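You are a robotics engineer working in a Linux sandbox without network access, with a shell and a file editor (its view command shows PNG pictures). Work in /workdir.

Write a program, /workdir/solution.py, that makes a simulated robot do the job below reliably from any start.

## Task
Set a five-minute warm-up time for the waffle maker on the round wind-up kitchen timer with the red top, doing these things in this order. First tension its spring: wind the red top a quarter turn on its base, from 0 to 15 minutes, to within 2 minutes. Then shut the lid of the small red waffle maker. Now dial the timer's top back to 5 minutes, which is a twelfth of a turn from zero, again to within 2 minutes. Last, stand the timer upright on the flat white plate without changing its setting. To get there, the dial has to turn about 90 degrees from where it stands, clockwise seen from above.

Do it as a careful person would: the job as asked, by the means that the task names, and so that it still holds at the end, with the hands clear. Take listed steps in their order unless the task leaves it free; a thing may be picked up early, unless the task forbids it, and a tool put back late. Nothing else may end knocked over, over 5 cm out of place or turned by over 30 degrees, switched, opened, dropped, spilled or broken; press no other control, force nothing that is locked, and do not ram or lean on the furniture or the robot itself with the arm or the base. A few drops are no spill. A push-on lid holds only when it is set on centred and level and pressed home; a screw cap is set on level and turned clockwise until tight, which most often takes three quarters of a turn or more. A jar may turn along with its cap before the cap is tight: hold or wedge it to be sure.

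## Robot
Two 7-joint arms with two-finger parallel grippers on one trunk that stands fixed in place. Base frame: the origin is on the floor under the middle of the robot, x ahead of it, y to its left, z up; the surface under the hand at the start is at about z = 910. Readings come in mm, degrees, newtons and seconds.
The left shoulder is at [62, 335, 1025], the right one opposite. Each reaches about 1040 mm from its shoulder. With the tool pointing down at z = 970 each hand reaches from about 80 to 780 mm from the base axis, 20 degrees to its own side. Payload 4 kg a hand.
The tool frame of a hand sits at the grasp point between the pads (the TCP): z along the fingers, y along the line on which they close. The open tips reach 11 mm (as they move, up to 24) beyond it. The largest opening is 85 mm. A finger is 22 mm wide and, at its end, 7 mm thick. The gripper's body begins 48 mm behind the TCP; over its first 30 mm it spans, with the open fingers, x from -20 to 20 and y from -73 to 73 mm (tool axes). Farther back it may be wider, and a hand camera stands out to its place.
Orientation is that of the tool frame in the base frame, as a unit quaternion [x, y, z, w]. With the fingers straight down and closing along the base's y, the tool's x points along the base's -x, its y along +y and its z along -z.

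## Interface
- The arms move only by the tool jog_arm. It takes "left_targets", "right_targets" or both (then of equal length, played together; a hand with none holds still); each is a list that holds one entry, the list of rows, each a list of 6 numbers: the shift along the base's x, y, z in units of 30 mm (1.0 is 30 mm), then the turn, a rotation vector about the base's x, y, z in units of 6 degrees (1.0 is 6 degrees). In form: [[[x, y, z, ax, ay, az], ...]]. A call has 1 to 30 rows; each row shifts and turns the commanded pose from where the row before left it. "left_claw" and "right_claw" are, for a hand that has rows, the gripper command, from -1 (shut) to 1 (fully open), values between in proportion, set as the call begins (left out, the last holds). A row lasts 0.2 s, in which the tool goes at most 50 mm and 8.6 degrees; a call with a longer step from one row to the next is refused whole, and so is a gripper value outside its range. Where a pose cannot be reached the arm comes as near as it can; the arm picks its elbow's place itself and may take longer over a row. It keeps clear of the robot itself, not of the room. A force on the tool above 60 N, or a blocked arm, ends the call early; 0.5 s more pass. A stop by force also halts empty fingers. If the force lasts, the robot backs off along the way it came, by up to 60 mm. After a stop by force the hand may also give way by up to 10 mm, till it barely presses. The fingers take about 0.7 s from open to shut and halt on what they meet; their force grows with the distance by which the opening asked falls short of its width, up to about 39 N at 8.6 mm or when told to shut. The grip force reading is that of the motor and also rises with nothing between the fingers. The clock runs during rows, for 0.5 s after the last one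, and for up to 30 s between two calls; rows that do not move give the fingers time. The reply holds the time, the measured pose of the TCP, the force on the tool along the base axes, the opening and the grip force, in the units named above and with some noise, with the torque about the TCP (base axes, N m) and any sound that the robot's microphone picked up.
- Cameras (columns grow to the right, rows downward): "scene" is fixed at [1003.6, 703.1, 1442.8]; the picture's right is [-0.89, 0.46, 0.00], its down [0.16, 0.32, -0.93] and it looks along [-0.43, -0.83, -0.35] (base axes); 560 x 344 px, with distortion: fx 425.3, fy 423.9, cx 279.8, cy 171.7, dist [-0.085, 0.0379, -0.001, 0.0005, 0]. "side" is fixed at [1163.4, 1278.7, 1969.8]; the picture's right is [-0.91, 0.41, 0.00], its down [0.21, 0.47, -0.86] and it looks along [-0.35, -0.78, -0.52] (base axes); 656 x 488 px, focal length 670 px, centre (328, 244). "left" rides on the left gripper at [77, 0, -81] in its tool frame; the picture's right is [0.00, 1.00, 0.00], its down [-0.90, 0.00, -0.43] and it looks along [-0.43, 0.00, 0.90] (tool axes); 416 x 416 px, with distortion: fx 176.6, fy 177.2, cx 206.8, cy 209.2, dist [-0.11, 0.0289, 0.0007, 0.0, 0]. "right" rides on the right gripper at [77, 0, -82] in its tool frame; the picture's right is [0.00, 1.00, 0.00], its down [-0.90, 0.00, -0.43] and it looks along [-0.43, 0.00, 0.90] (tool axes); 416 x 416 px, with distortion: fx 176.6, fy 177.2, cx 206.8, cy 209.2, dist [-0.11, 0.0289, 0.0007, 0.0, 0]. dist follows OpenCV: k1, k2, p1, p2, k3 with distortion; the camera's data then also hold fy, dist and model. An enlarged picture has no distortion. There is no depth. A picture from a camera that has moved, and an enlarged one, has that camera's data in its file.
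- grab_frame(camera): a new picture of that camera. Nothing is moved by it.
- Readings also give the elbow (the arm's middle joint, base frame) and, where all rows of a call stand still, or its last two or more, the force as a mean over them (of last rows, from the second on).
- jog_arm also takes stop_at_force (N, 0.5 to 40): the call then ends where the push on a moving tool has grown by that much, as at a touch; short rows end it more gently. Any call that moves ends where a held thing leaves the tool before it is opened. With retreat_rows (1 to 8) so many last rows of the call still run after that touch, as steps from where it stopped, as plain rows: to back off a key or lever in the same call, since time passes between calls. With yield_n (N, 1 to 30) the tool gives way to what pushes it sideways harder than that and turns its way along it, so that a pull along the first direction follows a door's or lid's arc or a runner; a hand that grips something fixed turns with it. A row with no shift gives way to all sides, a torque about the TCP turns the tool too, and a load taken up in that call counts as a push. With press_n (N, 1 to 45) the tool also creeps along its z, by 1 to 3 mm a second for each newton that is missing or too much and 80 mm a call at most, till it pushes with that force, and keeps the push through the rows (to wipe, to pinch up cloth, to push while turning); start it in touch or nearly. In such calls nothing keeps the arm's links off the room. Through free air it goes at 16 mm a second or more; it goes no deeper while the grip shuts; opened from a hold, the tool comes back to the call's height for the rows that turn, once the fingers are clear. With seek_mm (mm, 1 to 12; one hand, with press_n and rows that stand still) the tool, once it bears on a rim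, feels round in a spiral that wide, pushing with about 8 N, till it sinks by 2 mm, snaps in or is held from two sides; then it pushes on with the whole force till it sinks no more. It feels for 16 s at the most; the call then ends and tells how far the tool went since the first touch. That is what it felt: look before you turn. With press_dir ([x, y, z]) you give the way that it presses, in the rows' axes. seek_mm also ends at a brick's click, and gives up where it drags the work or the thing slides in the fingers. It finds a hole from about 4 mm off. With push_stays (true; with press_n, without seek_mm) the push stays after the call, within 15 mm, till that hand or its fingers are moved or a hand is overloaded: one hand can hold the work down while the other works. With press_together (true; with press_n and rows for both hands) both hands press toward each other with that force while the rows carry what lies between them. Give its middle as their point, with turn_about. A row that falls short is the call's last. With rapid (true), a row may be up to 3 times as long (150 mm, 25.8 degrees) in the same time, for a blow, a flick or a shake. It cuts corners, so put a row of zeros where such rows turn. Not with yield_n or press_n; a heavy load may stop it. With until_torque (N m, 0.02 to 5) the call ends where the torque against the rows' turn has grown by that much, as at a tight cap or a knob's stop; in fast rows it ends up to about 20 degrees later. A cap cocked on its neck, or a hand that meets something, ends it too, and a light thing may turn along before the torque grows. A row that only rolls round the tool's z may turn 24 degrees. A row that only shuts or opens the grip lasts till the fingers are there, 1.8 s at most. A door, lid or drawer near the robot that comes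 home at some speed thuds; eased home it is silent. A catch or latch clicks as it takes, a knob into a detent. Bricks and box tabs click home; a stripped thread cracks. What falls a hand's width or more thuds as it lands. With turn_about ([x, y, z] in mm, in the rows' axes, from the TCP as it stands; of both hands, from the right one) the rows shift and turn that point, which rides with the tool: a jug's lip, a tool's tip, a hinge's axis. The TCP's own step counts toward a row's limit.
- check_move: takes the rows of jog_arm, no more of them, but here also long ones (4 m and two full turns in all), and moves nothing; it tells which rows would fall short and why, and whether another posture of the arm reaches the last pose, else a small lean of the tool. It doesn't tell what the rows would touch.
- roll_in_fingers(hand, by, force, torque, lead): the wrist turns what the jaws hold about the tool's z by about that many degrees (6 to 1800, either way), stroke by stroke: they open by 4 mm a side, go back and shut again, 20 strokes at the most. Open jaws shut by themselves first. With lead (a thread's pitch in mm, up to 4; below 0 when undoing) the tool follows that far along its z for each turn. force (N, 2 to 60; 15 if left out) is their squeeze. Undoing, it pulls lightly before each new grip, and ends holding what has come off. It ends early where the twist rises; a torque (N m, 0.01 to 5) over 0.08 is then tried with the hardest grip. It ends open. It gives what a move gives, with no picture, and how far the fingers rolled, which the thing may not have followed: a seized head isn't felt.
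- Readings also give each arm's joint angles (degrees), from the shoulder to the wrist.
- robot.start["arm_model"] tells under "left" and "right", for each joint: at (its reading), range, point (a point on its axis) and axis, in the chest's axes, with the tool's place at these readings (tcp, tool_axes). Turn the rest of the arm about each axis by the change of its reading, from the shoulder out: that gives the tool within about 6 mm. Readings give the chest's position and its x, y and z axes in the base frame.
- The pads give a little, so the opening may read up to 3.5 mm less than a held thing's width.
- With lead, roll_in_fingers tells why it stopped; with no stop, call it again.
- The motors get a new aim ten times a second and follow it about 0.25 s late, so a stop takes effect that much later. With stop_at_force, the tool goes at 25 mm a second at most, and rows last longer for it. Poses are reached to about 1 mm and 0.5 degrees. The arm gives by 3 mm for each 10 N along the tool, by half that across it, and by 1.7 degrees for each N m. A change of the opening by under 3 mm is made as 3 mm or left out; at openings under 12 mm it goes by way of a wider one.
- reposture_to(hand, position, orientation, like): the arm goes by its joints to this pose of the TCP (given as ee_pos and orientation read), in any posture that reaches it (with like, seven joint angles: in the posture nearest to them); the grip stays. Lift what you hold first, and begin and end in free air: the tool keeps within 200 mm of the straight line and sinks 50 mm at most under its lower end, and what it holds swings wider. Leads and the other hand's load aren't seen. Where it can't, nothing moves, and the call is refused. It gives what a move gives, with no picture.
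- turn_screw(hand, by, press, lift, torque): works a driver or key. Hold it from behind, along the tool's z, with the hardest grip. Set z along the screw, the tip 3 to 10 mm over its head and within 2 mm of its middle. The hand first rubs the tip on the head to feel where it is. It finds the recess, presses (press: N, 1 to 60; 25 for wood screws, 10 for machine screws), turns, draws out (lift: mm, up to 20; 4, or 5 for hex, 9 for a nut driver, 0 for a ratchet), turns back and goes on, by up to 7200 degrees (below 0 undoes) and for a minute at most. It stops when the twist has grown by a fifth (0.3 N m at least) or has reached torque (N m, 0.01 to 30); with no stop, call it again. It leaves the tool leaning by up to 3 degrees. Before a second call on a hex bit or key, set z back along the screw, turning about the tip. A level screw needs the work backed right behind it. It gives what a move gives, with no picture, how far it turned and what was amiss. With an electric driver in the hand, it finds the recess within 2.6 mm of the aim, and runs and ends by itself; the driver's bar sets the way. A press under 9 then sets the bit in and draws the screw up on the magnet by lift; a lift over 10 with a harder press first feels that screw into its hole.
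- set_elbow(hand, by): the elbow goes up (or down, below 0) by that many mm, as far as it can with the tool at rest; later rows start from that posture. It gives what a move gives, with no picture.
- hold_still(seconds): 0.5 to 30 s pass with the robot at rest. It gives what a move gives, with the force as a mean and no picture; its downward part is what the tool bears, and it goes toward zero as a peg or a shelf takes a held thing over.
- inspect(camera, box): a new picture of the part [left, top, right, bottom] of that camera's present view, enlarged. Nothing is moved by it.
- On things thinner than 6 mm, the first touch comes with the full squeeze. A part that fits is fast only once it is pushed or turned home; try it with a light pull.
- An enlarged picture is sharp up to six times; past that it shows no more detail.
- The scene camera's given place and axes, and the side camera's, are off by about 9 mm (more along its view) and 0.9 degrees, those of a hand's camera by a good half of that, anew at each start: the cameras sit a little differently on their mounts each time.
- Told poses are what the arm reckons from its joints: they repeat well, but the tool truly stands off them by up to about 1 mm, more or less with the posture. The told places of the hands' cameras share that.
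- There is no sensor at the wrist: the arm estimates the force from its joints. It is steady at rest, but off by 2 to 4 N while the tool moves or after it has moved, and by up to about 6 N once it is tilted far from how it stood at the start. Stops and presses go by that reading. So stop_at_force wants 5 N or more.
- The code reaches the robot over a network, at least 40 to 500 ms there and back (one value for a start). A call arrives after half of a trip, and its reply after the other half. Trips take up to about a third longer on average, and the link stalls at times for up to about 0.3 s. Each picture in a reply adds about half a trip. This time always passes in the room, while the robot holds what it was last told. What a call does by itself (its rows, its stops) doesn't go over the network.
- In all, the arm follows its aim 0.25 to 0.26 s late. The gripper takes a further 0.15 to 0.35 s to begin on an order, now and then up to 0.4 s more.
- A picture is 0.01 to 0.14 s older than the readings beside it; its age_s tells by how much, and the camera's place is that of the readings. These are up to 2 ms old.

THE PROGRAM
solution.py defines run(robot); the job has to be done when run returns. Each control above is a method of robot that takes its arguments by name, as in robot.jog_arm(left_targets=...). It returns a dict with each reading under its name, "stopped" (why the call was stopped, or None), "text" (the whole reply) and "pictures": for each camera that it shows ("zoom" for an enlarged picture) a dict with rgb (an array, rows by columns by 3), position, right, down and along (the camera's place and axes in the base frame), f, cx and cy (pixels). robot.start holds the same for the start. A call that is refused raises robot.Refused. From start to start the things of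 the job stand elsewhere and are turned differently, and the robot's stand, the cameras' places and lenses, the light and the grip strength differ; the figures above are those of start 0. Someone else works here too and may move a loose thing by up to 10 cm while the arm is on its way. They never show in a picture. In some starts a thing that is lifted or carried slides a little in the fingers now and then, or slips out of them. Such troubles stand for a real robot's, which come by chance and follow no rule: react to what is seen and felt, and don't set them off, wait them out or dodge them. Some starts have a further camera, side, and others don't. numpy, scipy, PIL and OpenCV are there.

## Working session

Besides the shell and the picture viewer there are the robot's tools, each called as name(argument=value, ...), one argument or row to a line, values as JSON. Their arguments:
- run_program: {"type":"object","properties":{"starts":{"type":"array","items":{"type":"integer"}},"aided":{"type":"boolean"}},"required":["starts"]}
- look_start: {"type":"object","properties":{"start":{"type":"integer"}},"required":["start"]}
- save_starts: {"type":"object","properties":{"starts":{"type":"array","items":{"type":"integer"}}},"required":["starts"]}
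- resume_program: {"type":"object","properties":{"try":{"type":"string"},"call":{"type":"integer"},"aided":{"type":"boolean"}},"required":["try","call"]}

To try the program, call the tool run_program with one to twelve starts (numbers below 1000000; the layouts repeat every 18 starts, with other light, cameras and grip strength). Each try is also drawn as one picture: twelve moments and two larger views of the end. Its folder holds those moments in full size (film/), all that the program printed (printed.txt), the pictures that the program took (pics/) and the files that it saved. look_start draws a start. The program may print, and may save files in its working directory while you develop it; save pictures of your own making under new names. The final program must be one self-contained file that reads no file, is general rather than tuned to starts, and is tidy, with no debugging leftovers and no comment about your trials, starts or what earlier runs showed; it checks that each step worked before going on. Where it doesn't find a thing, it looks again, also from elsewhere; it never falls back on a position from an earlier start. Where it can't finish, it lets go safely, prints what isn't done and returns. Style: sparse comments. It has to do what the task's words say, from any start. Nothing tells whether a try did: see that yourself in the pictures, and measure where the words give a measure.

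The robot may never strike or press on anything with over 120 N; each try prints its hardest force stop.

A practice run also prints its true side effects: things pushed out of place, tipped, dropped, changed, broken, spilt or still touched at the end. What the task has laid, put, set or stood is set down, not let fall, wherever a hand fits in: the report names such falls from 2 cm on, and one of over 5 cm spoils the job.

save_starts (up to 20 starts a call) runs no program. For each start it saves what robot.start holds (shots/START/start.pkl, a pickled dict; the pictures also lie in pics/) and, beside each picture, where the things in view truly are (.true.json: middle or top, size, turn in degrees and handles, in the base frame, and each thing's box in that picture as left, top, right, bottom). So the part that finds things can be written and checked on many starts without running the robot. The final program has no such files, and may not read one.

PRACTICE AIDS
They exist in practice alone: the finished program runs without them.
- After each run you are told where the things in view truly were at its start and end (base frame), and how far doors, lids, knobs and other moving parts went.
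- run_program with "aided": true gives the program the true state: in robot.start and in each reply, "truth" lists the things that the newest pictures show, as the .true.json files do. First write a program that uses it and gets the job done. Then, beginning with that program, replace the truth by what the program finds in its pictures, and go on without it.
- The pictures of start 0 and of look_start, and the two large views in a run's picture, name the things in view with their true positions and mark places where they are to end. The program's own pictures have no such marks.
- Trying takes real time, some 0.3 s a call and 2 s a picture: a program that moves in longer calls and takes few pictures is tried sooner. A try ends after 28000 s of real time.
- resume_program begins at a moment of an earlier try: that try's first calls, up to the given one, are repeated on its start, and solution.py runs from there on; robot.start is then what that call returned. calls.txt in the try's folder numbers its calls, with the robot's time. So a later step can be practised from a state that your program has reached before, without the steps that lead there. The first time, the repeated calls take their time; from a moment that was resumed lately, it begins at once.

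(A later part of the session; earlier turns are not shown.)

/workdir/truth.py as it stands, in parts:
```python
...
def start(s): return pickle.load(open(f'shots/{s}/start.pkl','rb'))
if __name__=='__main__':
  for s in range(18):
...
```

View /tmp/all_scene.png

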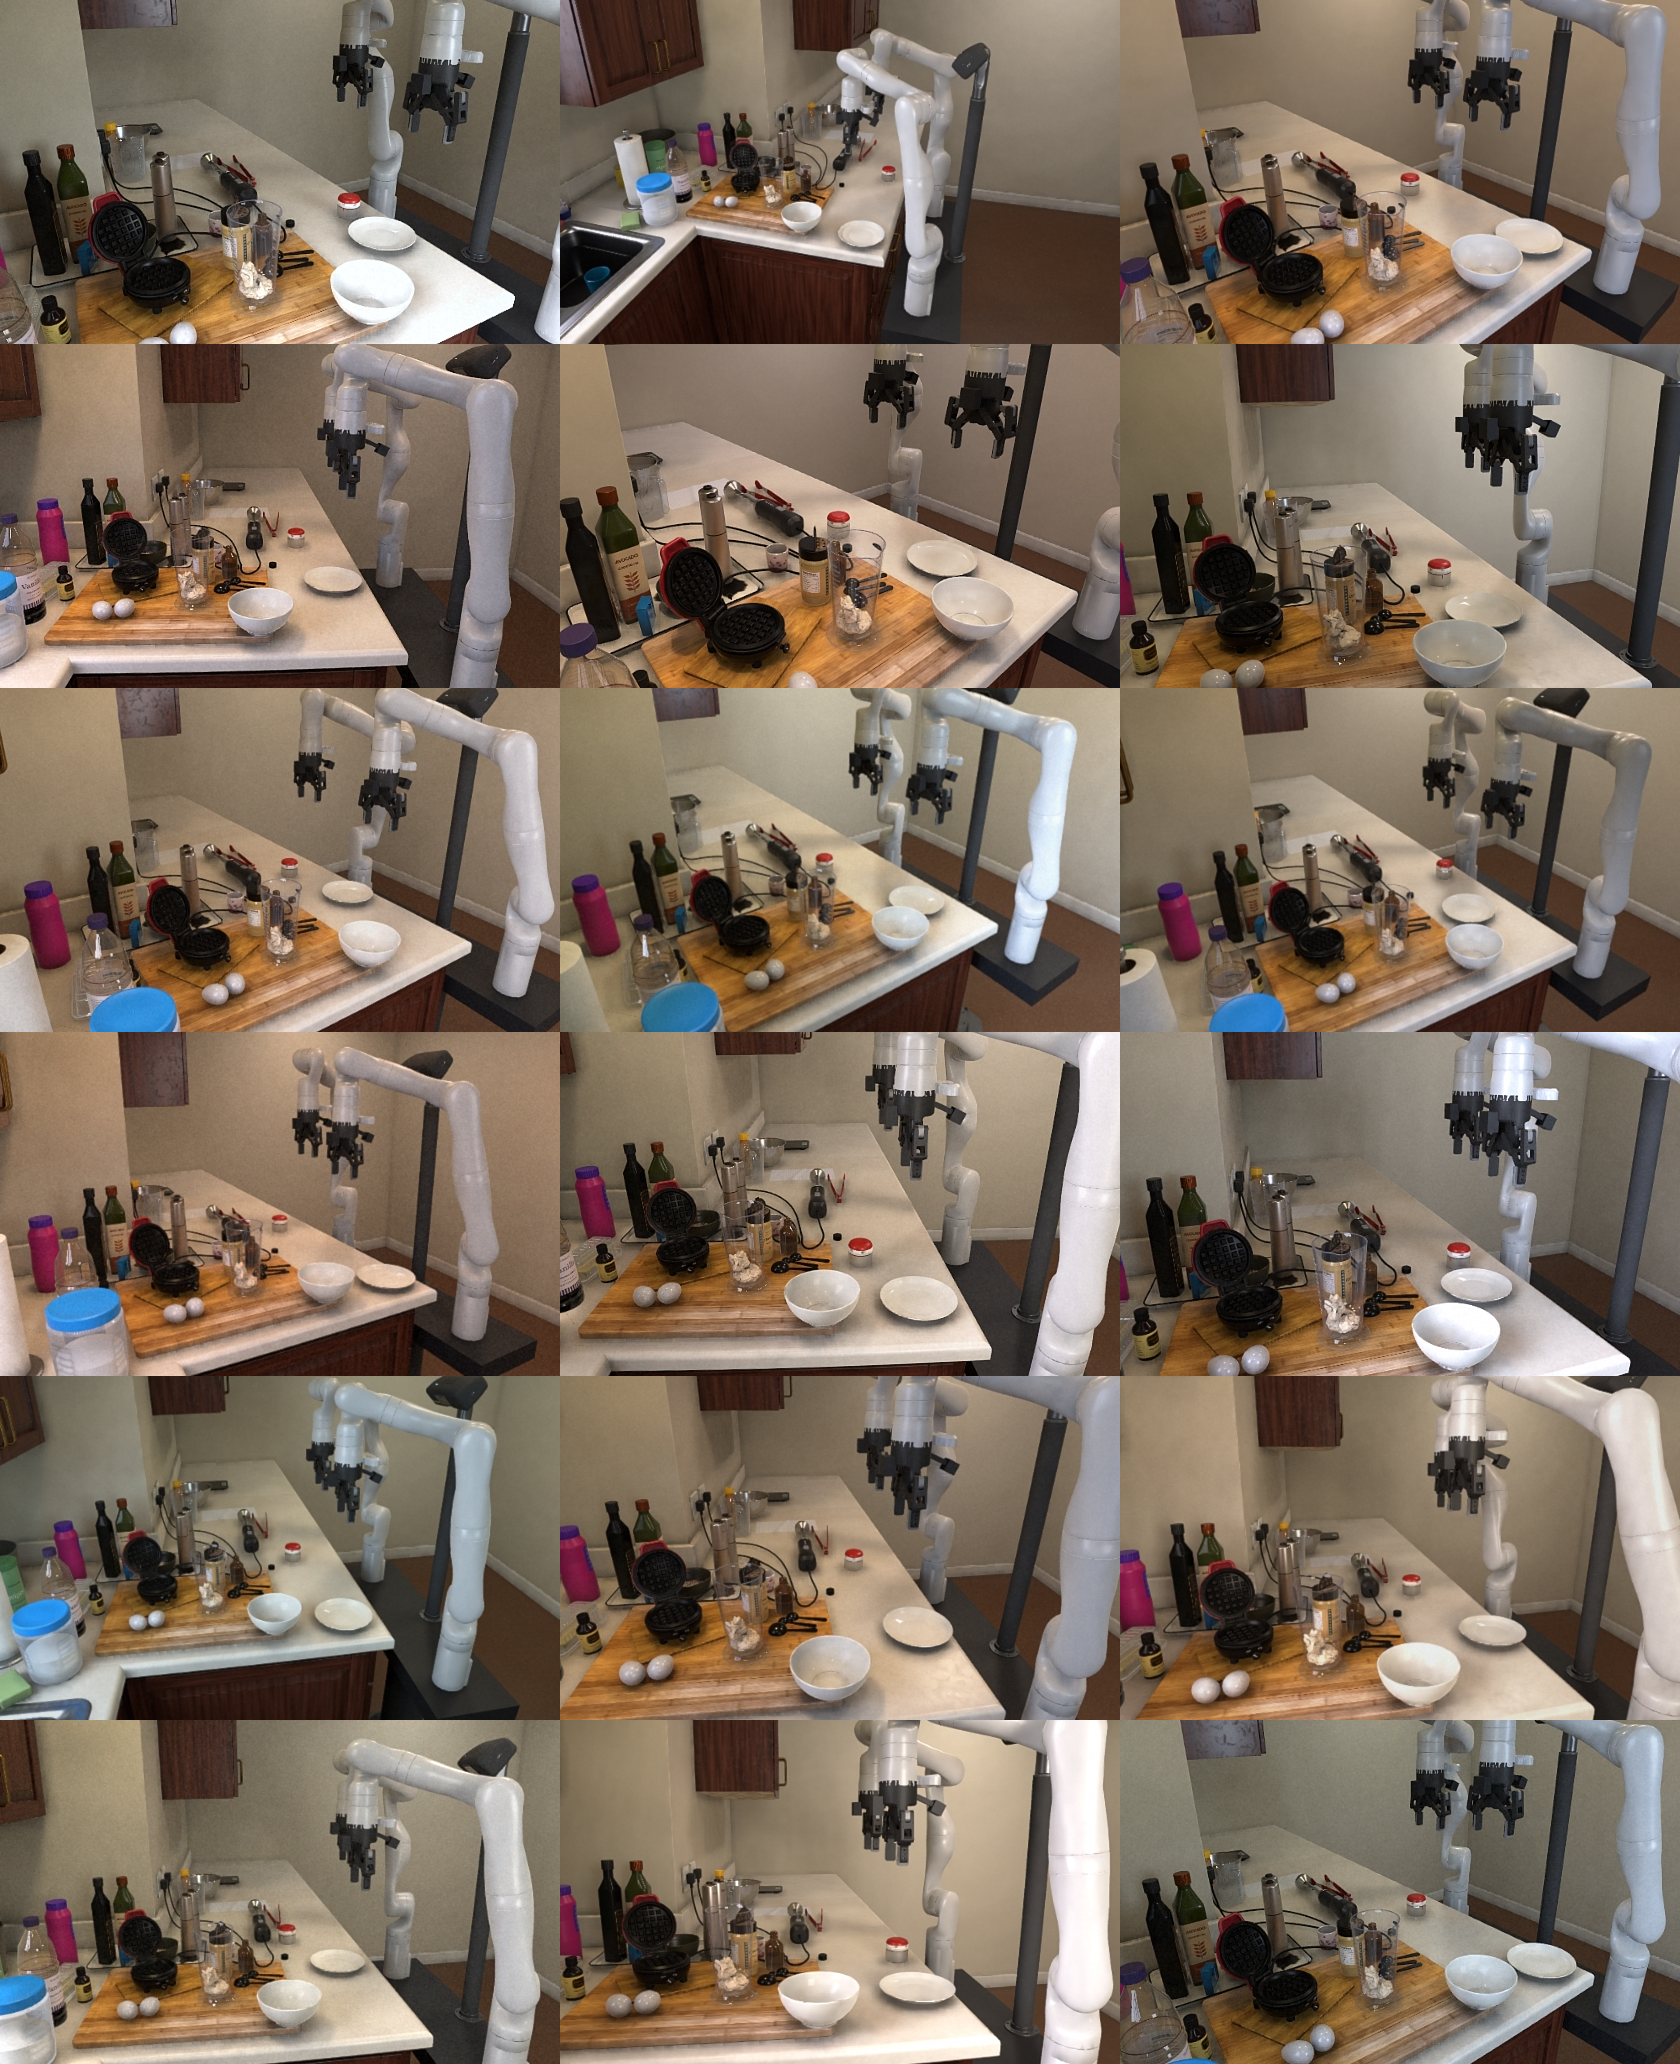

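View /tmp/all_right.png

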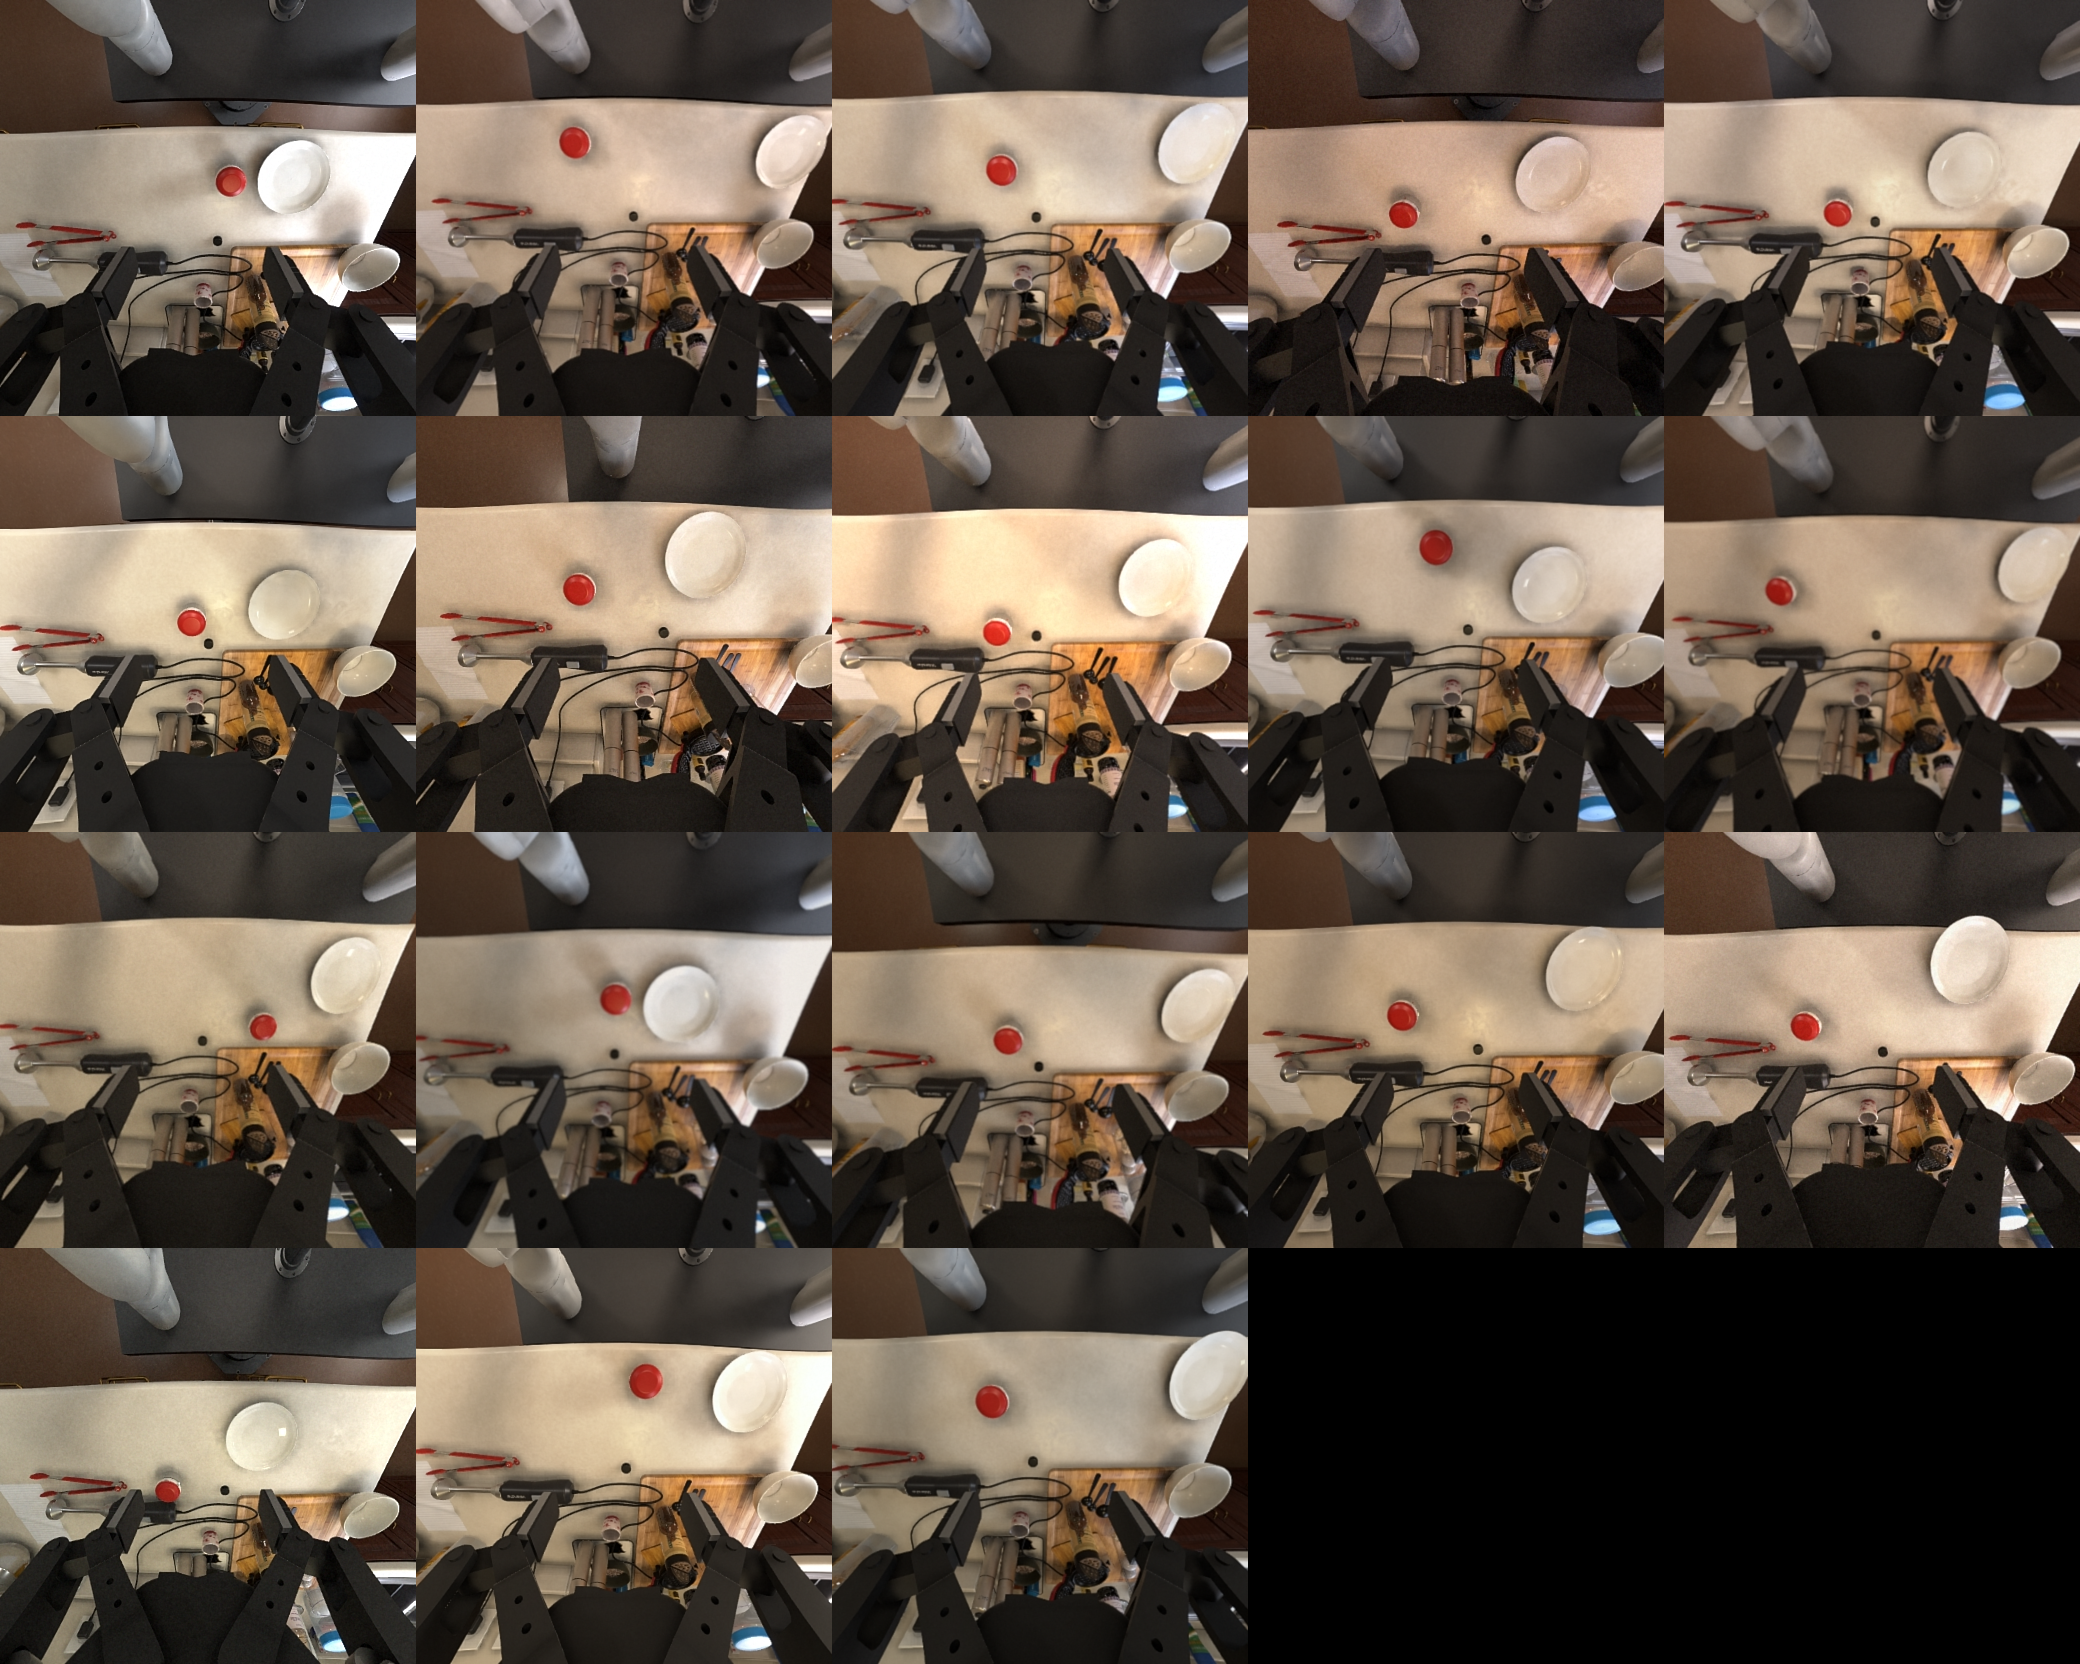

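```bash
cd /workdir; cat > lib.py <<'E'
import numpy as np, cv2, pickle
from scipy.spatial.transform import Rotation as Rot

def unit(v):
    v=np.asarray(v,float); return v/np.linalg.norm(v)
def frame(z,y):
    z=unit(z); y=unit(np.asarray(y,float)-z*np.dot(y,z)); return np.column_stack([np.cross(y,z),y,z])
def rz(d): return Rot.from_euler('z',d,degrees=True).as_matrix()
def rot(axis,d): return Rot.from_rotvec(unit(axis)*np.radians(d)).as_matrix()
DOWN=frame([0,0,-1],[0,1,0])
class Bot:
    def __init__(s,robot):
        s.r=robot; s.last=dict(robot.start); s.n=0
    def upd(s,rep):
        s.last.update(rep); return rep
    def pose(s,h):
        return np.array(s.last[h+'_ee_pos'],float), Rot.from_quat(s.last[h+'_orientation']).as_matrix()
    def rows(s,h,p,R,step=40,turn=7,start=None):
        p0,R0=start or s.pose(h)
        d=np.asarray(p,float)-p0
        rv=np.degrees(Rot.from_matrix((R0 if R is None else R)@R0.T).as_rotvec())
        n=int(max(1,np.ceil(np.linalg.norm(d)/step),np.ceil(np.linalg.norm(rv)/turn)))
        return [list(map(float,np.r_[d/n/30,rv/n/6]))]*n
    def jog(s,h,rows,claw=None,**kw):
        for i in range(0,len(rows),30):
            a={h+'_targets':[rows[i:i+30]]}
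            if claw is not None: a[h+'_claw']=claw
            rep=s.upd(s.r.jog_arm(**a,**kw))
            if rep['stopped']: print('stopped:',rep['stopped']); break
        return rep
    def move(s,h,p,R=None,claw=None,step=40,turn=7,**kw):
        rep=s.jog(h,s.rows(h,p,R,step,turn),claw,**kw)
        q,Q=s.pose(h)
        print(h,'t',rep['t'],'->',np.round(p,1),'err',np.round(q-p,1),'rot',None if R is None else round(np.degrees(Rot.from_matrix(Q@R.T).magnitude()),1),'F',rep[h+'_wrist_force'],'M',rep[h+'_moment'],'w',rep[h+'_grip_width'],'q',rep[h+'_joint angles'],'elb',rep[h+'_elbow'],list(rep.get('pictures',{})))
        return rep
def project(c,P):
    d=np.atleast_2d(np.asarray(P,float))-np.asarray(c['position'])
    z=d@np.asarray(c['along']); x=d@np.asarray(c['right'])/z; y=d@np.asarray(c['down'])/z
    if c.get('dist') is not None:
        k1,k2,p1,p2,k3=c['dist']; r2=x*x+y*y; k=1+k1*r2+k2*r2**2+k3*r2**3
        x,y=x*k+2*p1*x*y+p2*(r2+2*x*x), y*k+p1*(r2+2*y*y)+2*p2*x*y
    return np.column_stack([c['f']*x+c['cx'],c.get('fy',c['f'])*y+c['cy']])
def rays(c,uv):
    uv=np.atleast_2d(np.asarray(uv,float))
    K=np.array([[c['f'],0,c['cx']],[0,c.get('fy',c['f']),c['cy']],[0,0,1.]])
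    d=np.zeros(5) if c.get('dist') is None else np.asarray(c['dist'],float)
    n=cv2.undistortPointsIter(uv.reshape(-1,1,2),K,d,None,None,(3,30,1e-9)).reshape(-1,2)
    v=n[:,:1]*np.asarray(c['right'])+n[:,1:]*np.asarray(c['down'])+np.asarray(c['along'])
    return v/np.linalg.norm(v,axis=1,keepdims=True)
def on_plane(c,uv,z):
    v=rays(c,uv); p=np.asarray(c['position'],float)
    return p+v*((z-p[2])/v[:,2])[:,None]
def zoom(b,cam,c,P,half):
    u,v=project(c,P)[0]
    return b.r.inspect(camera=cam,box=[int(u-half),int(v-half),int(u+half),int(v+half)])
E
cat > mk.sh <<'E'
#!/bin/bash
cat lib.py $1 > solution.py
E
chmod +x mk.sh
cat > e1.py <<'E'

def run(robot):
    b=Bot(robot)
    T={t['name']:t for t in robot.start['truth']} if isinstance(robot.start['truth'],list) else robot.start['truth']
    print(type(robot.start['truth']), list(T))
    tm=np.array(T['kitchen timer']['centre']); lid=np.array(T['waffle maker lid']['centre'])
    P=robot.start['pictures']
    r=zoom(b,'scene',P['scene'],tm+[0,0,10],25); print(r['text']); print({k:v for k,v in r['pictures']['zoom'].items() if k!='rgb'}, r['pictures']['zoom']['rgb'].shape)
    zoom(b,'scene',P['scene'],lid+[-30,40,-20],70)
    zoom(b,'side',P['side'],lid+[-30,40,-20],70)
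    r=b.move('right',tm+[0,0,110],DOWN); print(r['text']); print(r.keys())
    r=robot.grab_frame(camera='right'); c=r['pictures']['right']
    zoom(b,'right',c,tm+[0,0,20],60)
    b.move('right',tm+[80,0,80],DOWN)
    b.move('right',tm+[-30,0,80],DOWN)
    r=robot.grab_frame(camera='right'); c=r['pictures']['right']
    zoom(b,'right',c,tm+[0,0,20],60)
    b.move('right',[350,-250,1250],DOWN)
    b.move('left',[400,300,1250],DOWN)
    R=frame([1,0.2,-0.5],[0,1,0])
    b.move('right',[700,-150,1250],R)
    r=robot.grab_frame(camera='right'); c=r['pictures']['right']
    zoom(b,'right',c,lid+[-30,40,-20],80)
E
./mk.sh e1.py
```

```text
(no output)
```

run_program(
  starts=[0],
  aided=true,
)

```text
start 0: the program ran to its end; ended at 12 s after 15 calls; force stops 0; side effects: none; picture: runs/002_start0/film.png
truly, at the start (base frame, mm): dial middle [344.0, -145.0, 958.0], turned to 0.0 degrees (shut 0.0, open 355.0); waffle maker lid middle [951.0, -85.0, 1036.0], turned to 114.0 degrees (shut 0.0, open 114.0); kitchen timer middle [344.0, -145.0, 927.0], turned 117.0 degrees; side plate middle [347.0, 2.0, 920.0], turned -89.0 degrees; cereal bowl middle [565.0, 227.0, 962.0], turned -90.0 degrees; sweetener bottle cap middle [518.0, -165.0, 917.0], turned -90.0 degrees; blender button middle [575.0, -382.0, 969.0], slid to -0.0 (shut 0.0, open 3.0); teaspoon measure middle [595.0, -13.0, 935.0], turned 166.0 degrees; half teaspoon measure middle [620.0, 7.0, 933.0], turned 160.0 degrees; tablespoon measure middle [631.0, 35.0, 938.0], turned 173.0 degrees; cinnamon shaker flap middle [720.0, -35.0, 1073.0], turned to 88.0 degrees (shut 0.0, open 110.0); amber sweetener bottle middle [649.0, -57.0, 976.0], turned -90.0 degrees; cinnamon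 shaker cap middle [720.0, -36.0, 1047.0], turned -124.0 degrees; stick blender middle [575.0, -491.0, 940.0], turned -90.0 degrees; mixing beaker middle [735.0, 99.0, 1023.0], turned 84.0 degrees
truly, at the end (base frame, mm): dial middle [344.0, -145.0, 958.0], turned to 0.0 degrees (shut 0.0, open 355.0); waffle maker lid middle [951.0, -85.0, 1036.0], turned to 114.0 degrees (shut 0.0, open 114.0); kitchen timer middle [344.0, -145.0, 927.0], turned 117.0 degrees; side plate middle [347.0, 2.0, 920.0], turned -89.0 degrees; pepper mill button middle [829.0, -243.0, 1121.0], slid to -0.0 (shut 0.0, open 3.0); cinnamon shaker flap middle [720.0, -35.0, 1073.0], turned to 88.0 degrees (shut 0.0, open 110.0); salt mill button middle [814.0, -293.0, 1121.0], slid to -0.0 (shut 0.0, open 3.0); cinnamon shaker cap middle [720.0, -36.0, 1047.0], turned -124.0 degrees; pepper mill middle [829.0, -243.0, 1016.0], turned -110.0 degrees; cinnamon shaker middle [720.0, -36.0, 990.0], turned -124.0 degrees; salt mill middle [814.0, -293.0, 1016.0], turned -110.0 degrees; amber sweetener bottle middle [649.0, -57.0, 976.0], turned -90.0 degrees; berry cup middle [703.0, -205.0, 938.0], turned -90.0 degrees; lid middle [1023.0, -241.0, 1173.0], turned -87.0 degrees; cereal bowl middle [565.0, 227.0, 962.0], turned -90.0 degrees; waffle maker cord middle [775.0, -275.0, 935.0]
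truly, parts that move: dial turns from 0 (shut) to 355 (open) degrees: 0 at the start, 0 to 0 on the way, 0 at the end; waffle maker lid turns from 0 (shut) to 114 (open) degrees: 114 at the start, 114 to 114 on the way, 114 at the end; blender button slides from 0 (shut) to 3 (open) mm: -0 at the start, -0 to -0 on the way, -0 at the end; cinnamon shaker flap turns from 0 (shut) to 110 (open) degrees: 88 at the start, 88 to 88 on the way, 88 at the end; cutlery drawer slides from 0 (shut) to 360 (open) mm: 0 at the start, 0 to 0 on the way, 0 at the end; left gadget drawer slides from 0 (shut) to 360 (open) mm: 0 at the start, 0 to 0 on the way, 0 at the end; pepper mill button slides from 0 (shut) to 3 (open) mm: -0 at the start, -0 to -0 on the way, -0 at the end; salt mill button slides from 0 (shut) to 3 (open) mm: -0 at the start, -0 to -0 on the way, -0 at the end
0.    ]), 'down': array([ 0.1635,  0.3151, -0.9349]), 'along': array([-0.4306, -0.8298, -0.355 ]), 'f': 2890.0, 'cx': -199.0, 'cy': -70.2, 'age_s': 0.047} (344, 560, 3)
right t 2.3 -> [ 344. -145. 1037.] err [ 0.2  0.1 -0.1] rot 0.1 F [-0.1, -0.3, -0.8] M [0.38, -0.24, 0.02] w 85.2 q [97.7, 11.6, 77.6, 104.1, -11.7, 73.8, 162.9] elb [58.0, -239.1, 1436.1] []
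t: 2.3
left_ee_pos: [356.1, 122.7, 1222.7]
left_orientation: [-0.002, 1.0, 0.0, -0.002]
left_wrist_force: [1.2, 0.3, 0.6]
left_moment: [-0.06, 0.14, 0.02]
left_grip_width: 85.2
left_finger_force: 0.2
left_joint angles: [27.3, 8.8, -9.6, 64.5, 1.4, 107.0, 143.5]
left_elbow: [119.1, 305.9, 1441.1]
right_ee_pos: [344.2, -144.9, 1036.9]
right_orientation: [0.0, 1.0, -0.001, 0.0]
right_wrist_force: [-0.1, -0.3, -0.8]
right_moment: [0.38, -0.24, 0.02]
right_grip_width: 85.2
right_finger_force: 0.0
right_joint angles: [97.7, 11.6, 77.6, 104.1, -11.7, 73.8, 162.9]
right_elbow: [58.0, -239.1, 1436.1]
right joints allow a turn about the tool's z of: [360.0, -20.0]
chest position: [0.1, -0.1, 1024.9]
chest axes: [[1.0, 0.0, -0.0001], [0.0, 1.0, 0.0], [0.0001, 0.0, 1.0]]
dict_keys(['stopped', 'text', 't', 'left_ee_pos', 'left_orientation', 'left_wrist_force', 'left_moment', 'left_grip_width', 'left_finger_force', 'left_joint angles', 'left_elbow', 'right_ee_pos', 'right_orientation', 'right_wrist_force', 'right_moment', 'right_grip_width', 'right_finger_force', 'right_joint angles', 'right_elbow', "right joints allow a turn about the tool's z of", 'chest position', 'chest axes', 'truth', 'pictures'])
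right t 4.0 -> [ 424. -145. 1007.] err [0.4 0.  0.1] rot 0.0 F [0.5, -0.9, -0.5] M [0.2, -0.11, -0.09] w 85.2 q [66.0, 20.8, 54.4, 96.5, -17.7, 71.9, 172.1] elb [130.1, -192.1, 1415.8] []
right t 5.2 -> [ 314. -145. 1007.] err [-0.7 -0.1  0.9] rot 0.4 F [0.3, -0.6, -2.3] M [0.43, -0.06, 0.01] w 85.2 q [81.2, 3.1, 48.1, 111.8, -2.5, 65.8, 147.9] elb [72.0, -304.0, 1445.0] []
right t 7.5 -> [ 350 -250 1250] err [ 0.2  0.5 -0.7] rot 0.4 F [0.3, -0.4, -1.0] M [0.25, -0.21, -0.19] w 85.2 q [74.6, -0.5, 60.2, 69.2, 0.0, 111.2, 165.6] elb [68.9, -331.0, 1445.9] []
left t 9.3 -> [ 400  300 1250] err [-0.5  0.9  0.9] rot 0.1 F [2.2, 0.2, 0.2] M [0.0, 0.24, -0.06] w 85.2 q [6.0, 6.5, 1.7, 61.5, -0.2, 111.8, 175.5] elb [108.1, 330.0, 1442.9] []
right t 12.0 -> [ 700 -150 1250] err [-0.3 -0.4 -0.3] rot 0.5 F [0.0, 2.1, -3.9] M [0.12, -0.72, -0.2] w 85.2 q [49.5, 11.8, 38.4, 89.6, -8.6, 17.5, 176.3] elb [123.0, -266.0, 1435.8] []
```

```bash
cd /workdir; ls runs/002_start0 runs/002_start0/pics; cat runs/002_start0/calls.txt; head -30 runs/002_start0/printed.txt | cut -c1-300
cat > mont.py <<'E'
import sys,cv2,numpy as np
def mont(files,out,cols=3,h=500):
    ims=[]
    for f in files:
        im=cv2.imread(f) if isinstance(f,str) else f
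        s=h/im.shape[0]; im=cv2.resize(im,None,fx=s,fy=s,interpolation=cv2.INTER_CUBIC if s>1 else cv2.INTER_AREA)
        if isinstance(f,str): cv2.putText(im,'/'.join(f.split('/')[-3::2]),(3,14),0,0.45,(0,255,255),1)
        ims.append(im)
    rows=[np.hstack(ims[i:i+cols]) for i in range(0,len(ims),cols)]
    W=max(r.shape[1] for r in rows)
    cv2.imwrite(out,np.vstack([np.pad(r,((0,0),(0,W-r.shape[1]),(0,0))) for r in rows]))
if __name__=='__main__': mont(sys.argv[3:],'/tmp/m.png',int(sys.argv[1]),int(sys.argv[2]))
E
python3 mont.py 3 480 $(ls runs/002_start0/pics/*.png | grep -v 000_)
```

```text
runs/002_start0:
calls.txt
film
film.png
pics
printed.txt
solution.py

runs/002_start0/pics:
000_left.json
000_left.png
000_right.json
000_right.png
000_scene.json
000_scene.png
000_side.json
000_side.png
001_zoom.json
001_zoom.png
002_zoom.json
002_zoom.png
003_zoom.json
003_zoom.png
005_right.json
005_right.png
006_zoom.json
006_zoom.png
010_right.json
010_right.png
011_zoom.json
011_zoom.png
016_right.json
016_right.png
017_zoom.json
017_zoom.png
1 0.1 s inspect
2 0.3 s inspect
3 0.5 s inspect
4 2.3 s jog_arm
5 2.4 s grab_frame
6 2.5 s inspect
7 4.0 s jog_arm
8 5.2 s jog_arm
9 5.3 s grab_frame
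10 5.5 s inspect
11 7.5 s jog_arm
12 9.3 s jog_arm
13 12.0 s jog_arm
14 12.1 s grab_frame
15 12.3 s inspect
<class 'list'> ['dial', 'waffle maker lid', 'kitchen timer', 'side plate', 'cereal bowl', 'sweetener bottle cap', 'blender button', 'teaspoon measure', 'half teaspoon measure', 'tablespoon measure', 'cinnamon shaker flap', 'amber sweetener bottle', 'cinnamon shaker cap', 'stick blender', 'mixing bea
6.80 times; it has an f, cx and cy of its own
{'position': array([1003.6,  703.1, 1442.8]), 'right': array([-0.8876,  0.4606,  0.    ]), 'down': array([ 0.1635,  0.3151, -0.9349]), 'along': array([-0.4306, -0.8298, -0.355 ]), 'f': 2890.0, 'cx': -199.0, 'cy': -70.2, 'age_s': 0.047} (344, 560, 3)
right t 2.3 -> [ 344. -145. 1037.] err [ 0.2  0.1 -0.1] rot 0.1 F [-0.1, -0.3, -0.8] M [0.38, -0.24, 0.02] w 85.2 q [97.7, 11.6, 77.6, 104.1, -11.7, 73.8, 162.9] elb [58.0, -239.1, 1436.1] []
t: 2.3
left_ee_pos: [356.1, 122.7, 1222.7]
left_orientation: [-0.002, 1.0, 0.0, -0.002]
left_wrist_force: [1.2, 0.3, 0.6]
left_moment: [-0.06, 0.14, 0.02]
left_grip_width: 85.2
left_finger_force: 0.2
left_joint angles: [27.3, 8.8, -9.6, 64.5, 1.4, 107.0, 143.5]
left_elbow: [119.1, 305.9, 1441.1]
right_ee_pos: [344.2, -144.9, 1036.9]
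right_orientation: [0.0, 1.0, -0.001, 0.0]
right_wrist_force: [-0.1, -0.3, -0.8]
right_moment: [0.38, -0.24, 0.02]
right_grip_width: 85.2
right_finger_force: 0.0
right_joint angles: [97.7, 11.6, 77.6, 104.1, -11.7, 73.8, 162.9]
right_elbow: [58.0, -239.1, 1436.1]
right joints allow a turn about the tool's z of: [360.0, -20.0]
chest position: [0.1, -0.1, 1024.9]
chest axes: [[1.0, 0.0, -0.0001], [0.0, 1.0, 0.0], [0.0001, 0.0, 1.0]]
dict_keys(['stopped', 'text', 't', 'left_ee_pos', 'left_orientation', 'left_wrist_force', 'left_moment', 'left_grip_width', 'left_finger_force', 'left_joint angles', 'left_elbow', 'right_ee_pos', 'right_orientation', 'right_wrist_force', 'right_moment', 'right_grip_width', 'right_finger_force', 'rig
right t 4.0 -> [ 424. -145. 1007.] err [0.4 0.  0.1] rot 0.0 F [0.5, -0.9, -0.5] M [0.2, -0.11, -0.09] w 85.2 q [66.0, 20.8, 54.4, 96.5, -17.7, 71.9, 172.1] elb [130.1, -192.1, 1415.8] []
right t 5.2 -> [ 314. -145. 1007.] err [-0.7 -0.1  0.9] rot 0.4 F [0.3, -0.6, -2.3] M [0.43, -0.06, 0.01] w 85.2 q [81.2, 3.1, 48.1, 111.8, -2.5, 65.8, 147.9] elb [72.0, -304.0, 1445.0] []
right t 7.5 -> [ 350 -250 1250] err [ 0.2  0.5 -0.7] rot 0.4 F [0.3, -0.4, -1.0] M [0.25, -0.21, -0.19] w 85.2 q [74.6, -0.5, 60.2, 69.2, 0.0, 111.2, 165.6] elb [68.9, -331.0, 1445.9] []
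left t 9.3 -> [ 400  300 1250] err [-0.5  0.9  0.9] rot 0.1 F [2.2, 0.2, 0.2] M [0.0, 0.24, -0.06] w 85.2 q [6.0, 6.5, 1.7, 61.5, -0.2, 111.8, 175.5] elb [108.1, 330.0, 1442.9] []
right t 12.0 -> [ 700 -150 1250] err [-0.3 -0.4 -0.3] rot 0.5 F [0.0, 2.1, -3.9] M [0.12, -0.72, -0.2] w 85.2 q [49.5, 11.8, 38.4, 89.6, -8.6, 17.5, 176.3] elb [123.0, -266.0, 1435.8] []
```

View /tmp/m.png

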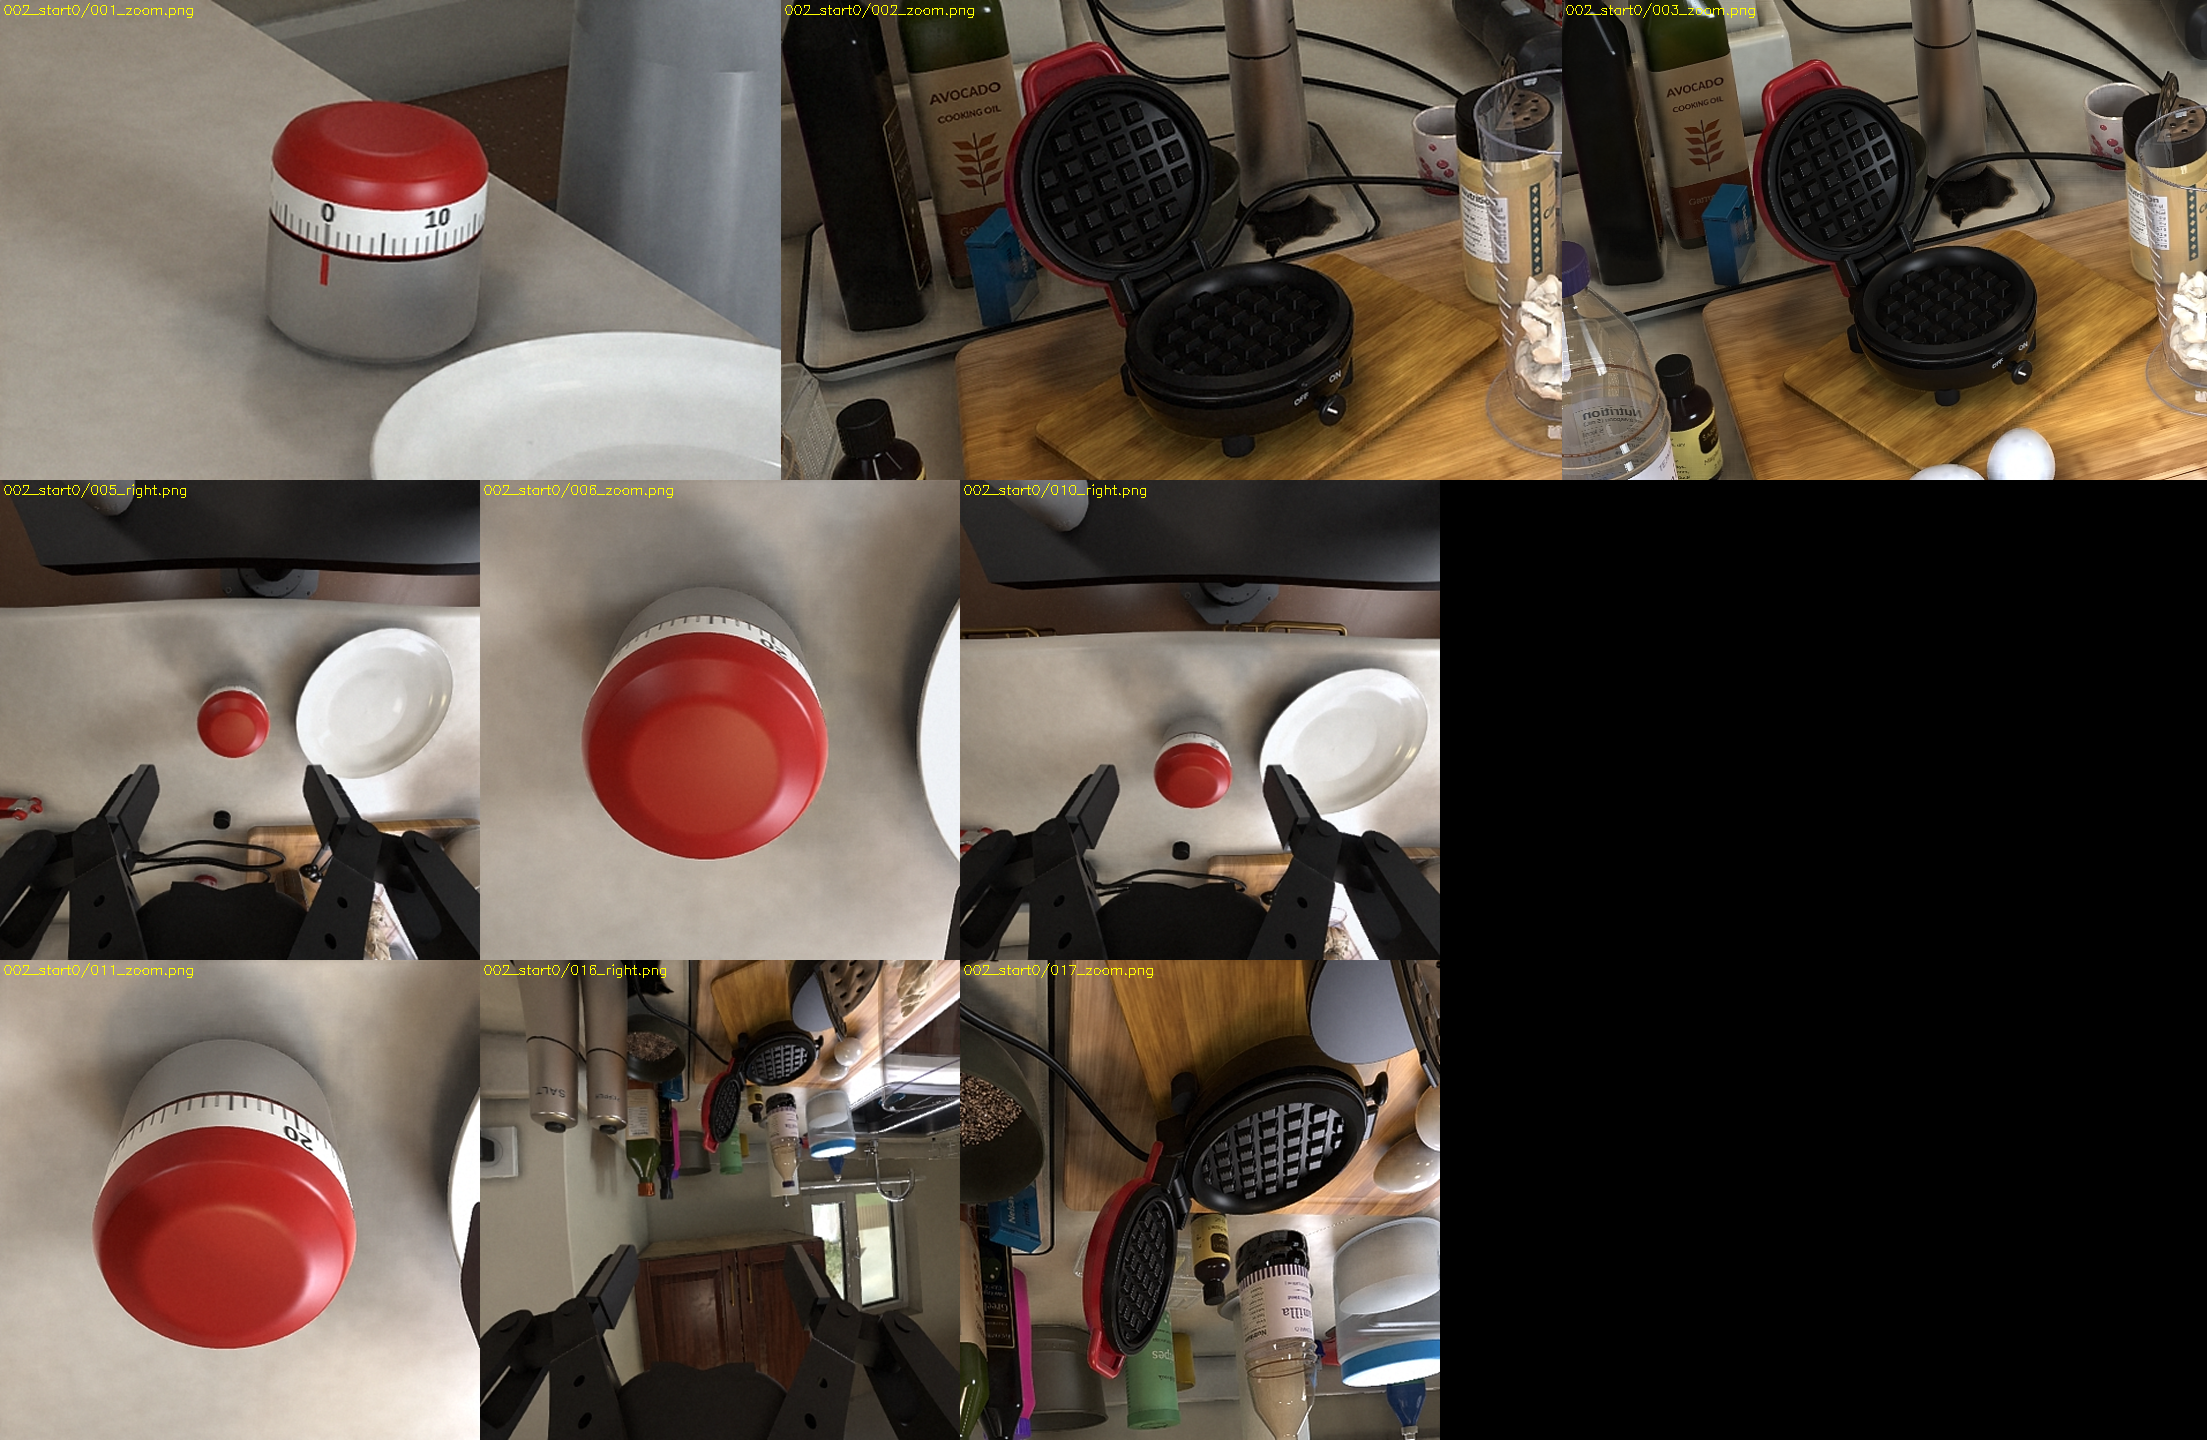

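```bash
cd /workdir; cat > e2.py <<'E'

def tr(b,names=('dial','kitchen timer')):
    r=b.r.grab_frame(camera='scene')
    T={t['name']:t for t in r['truth']}
    print('   truth',[(n,{k:v for k,v in T[n].items() if k in('centre','now','yaw','tilt')}) for n in names if n in T])
    return r['pictures']['scene']
def st(b,h,rep):
    print('  ',rep['t'],rep['stopped'],rep[h+'_ee_pos'],'F',rep[h+'_wrist_force'],'M',rep[h+'_moment'],'w',rep[h+'_grip_width'],rep[h+'_finger_force'],'j7',rep[h+'_joint angles'][6],[l for l in rep['text'].split('\n') if not l.startswith(('left_','right_','chest','t:'))])
def run(robot):
    b=Bot(robot); h='right'
    T={t['name']:t for t in robot.start['truth']}
    tm=np.array(T['kitchen timer']['centre']); tm[2]=0
    b.move('left',[380,330,1250],DOWN)
    R=rz(60)@DOWN
    b.move(h,tm+[0,0,1040],R)
    b.move(h,tm+[0,0,966],R,step=20)
    c=tr(b); zoom(b,'scene',c,tm+[0,0,950],30)
    st(b,h,b.jog(h,[[0]*6]*5,claw=-1))
    c=tr(b); zoom(b,'scene',c,tm+[0,0,950],30)
    robot.grab_frame(camera=h)
    st(b,h,b.jog(h,[[0,0,0,0,0,-0.5]]*10))
    c=tr(b)
    for f in (8,15,25):
        st(b,h,b.jog(h,[[0]*6]*5+[[0,0,0,0,0,-0.5]]*10,press_n=f))
        c=tr(b); zoom(b,'scene',c,tm+[0,0,950],30)
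    st(b,h,b.jog(h,[[0]*6]*5,claw=1))
    c=tr(b)
    b.move(h,tm+[0,0,1040])
    robot.hold_still(seconds=30)
    c=tr(b)
E
./mk.sh e2.py
```

```text
(no output)
```

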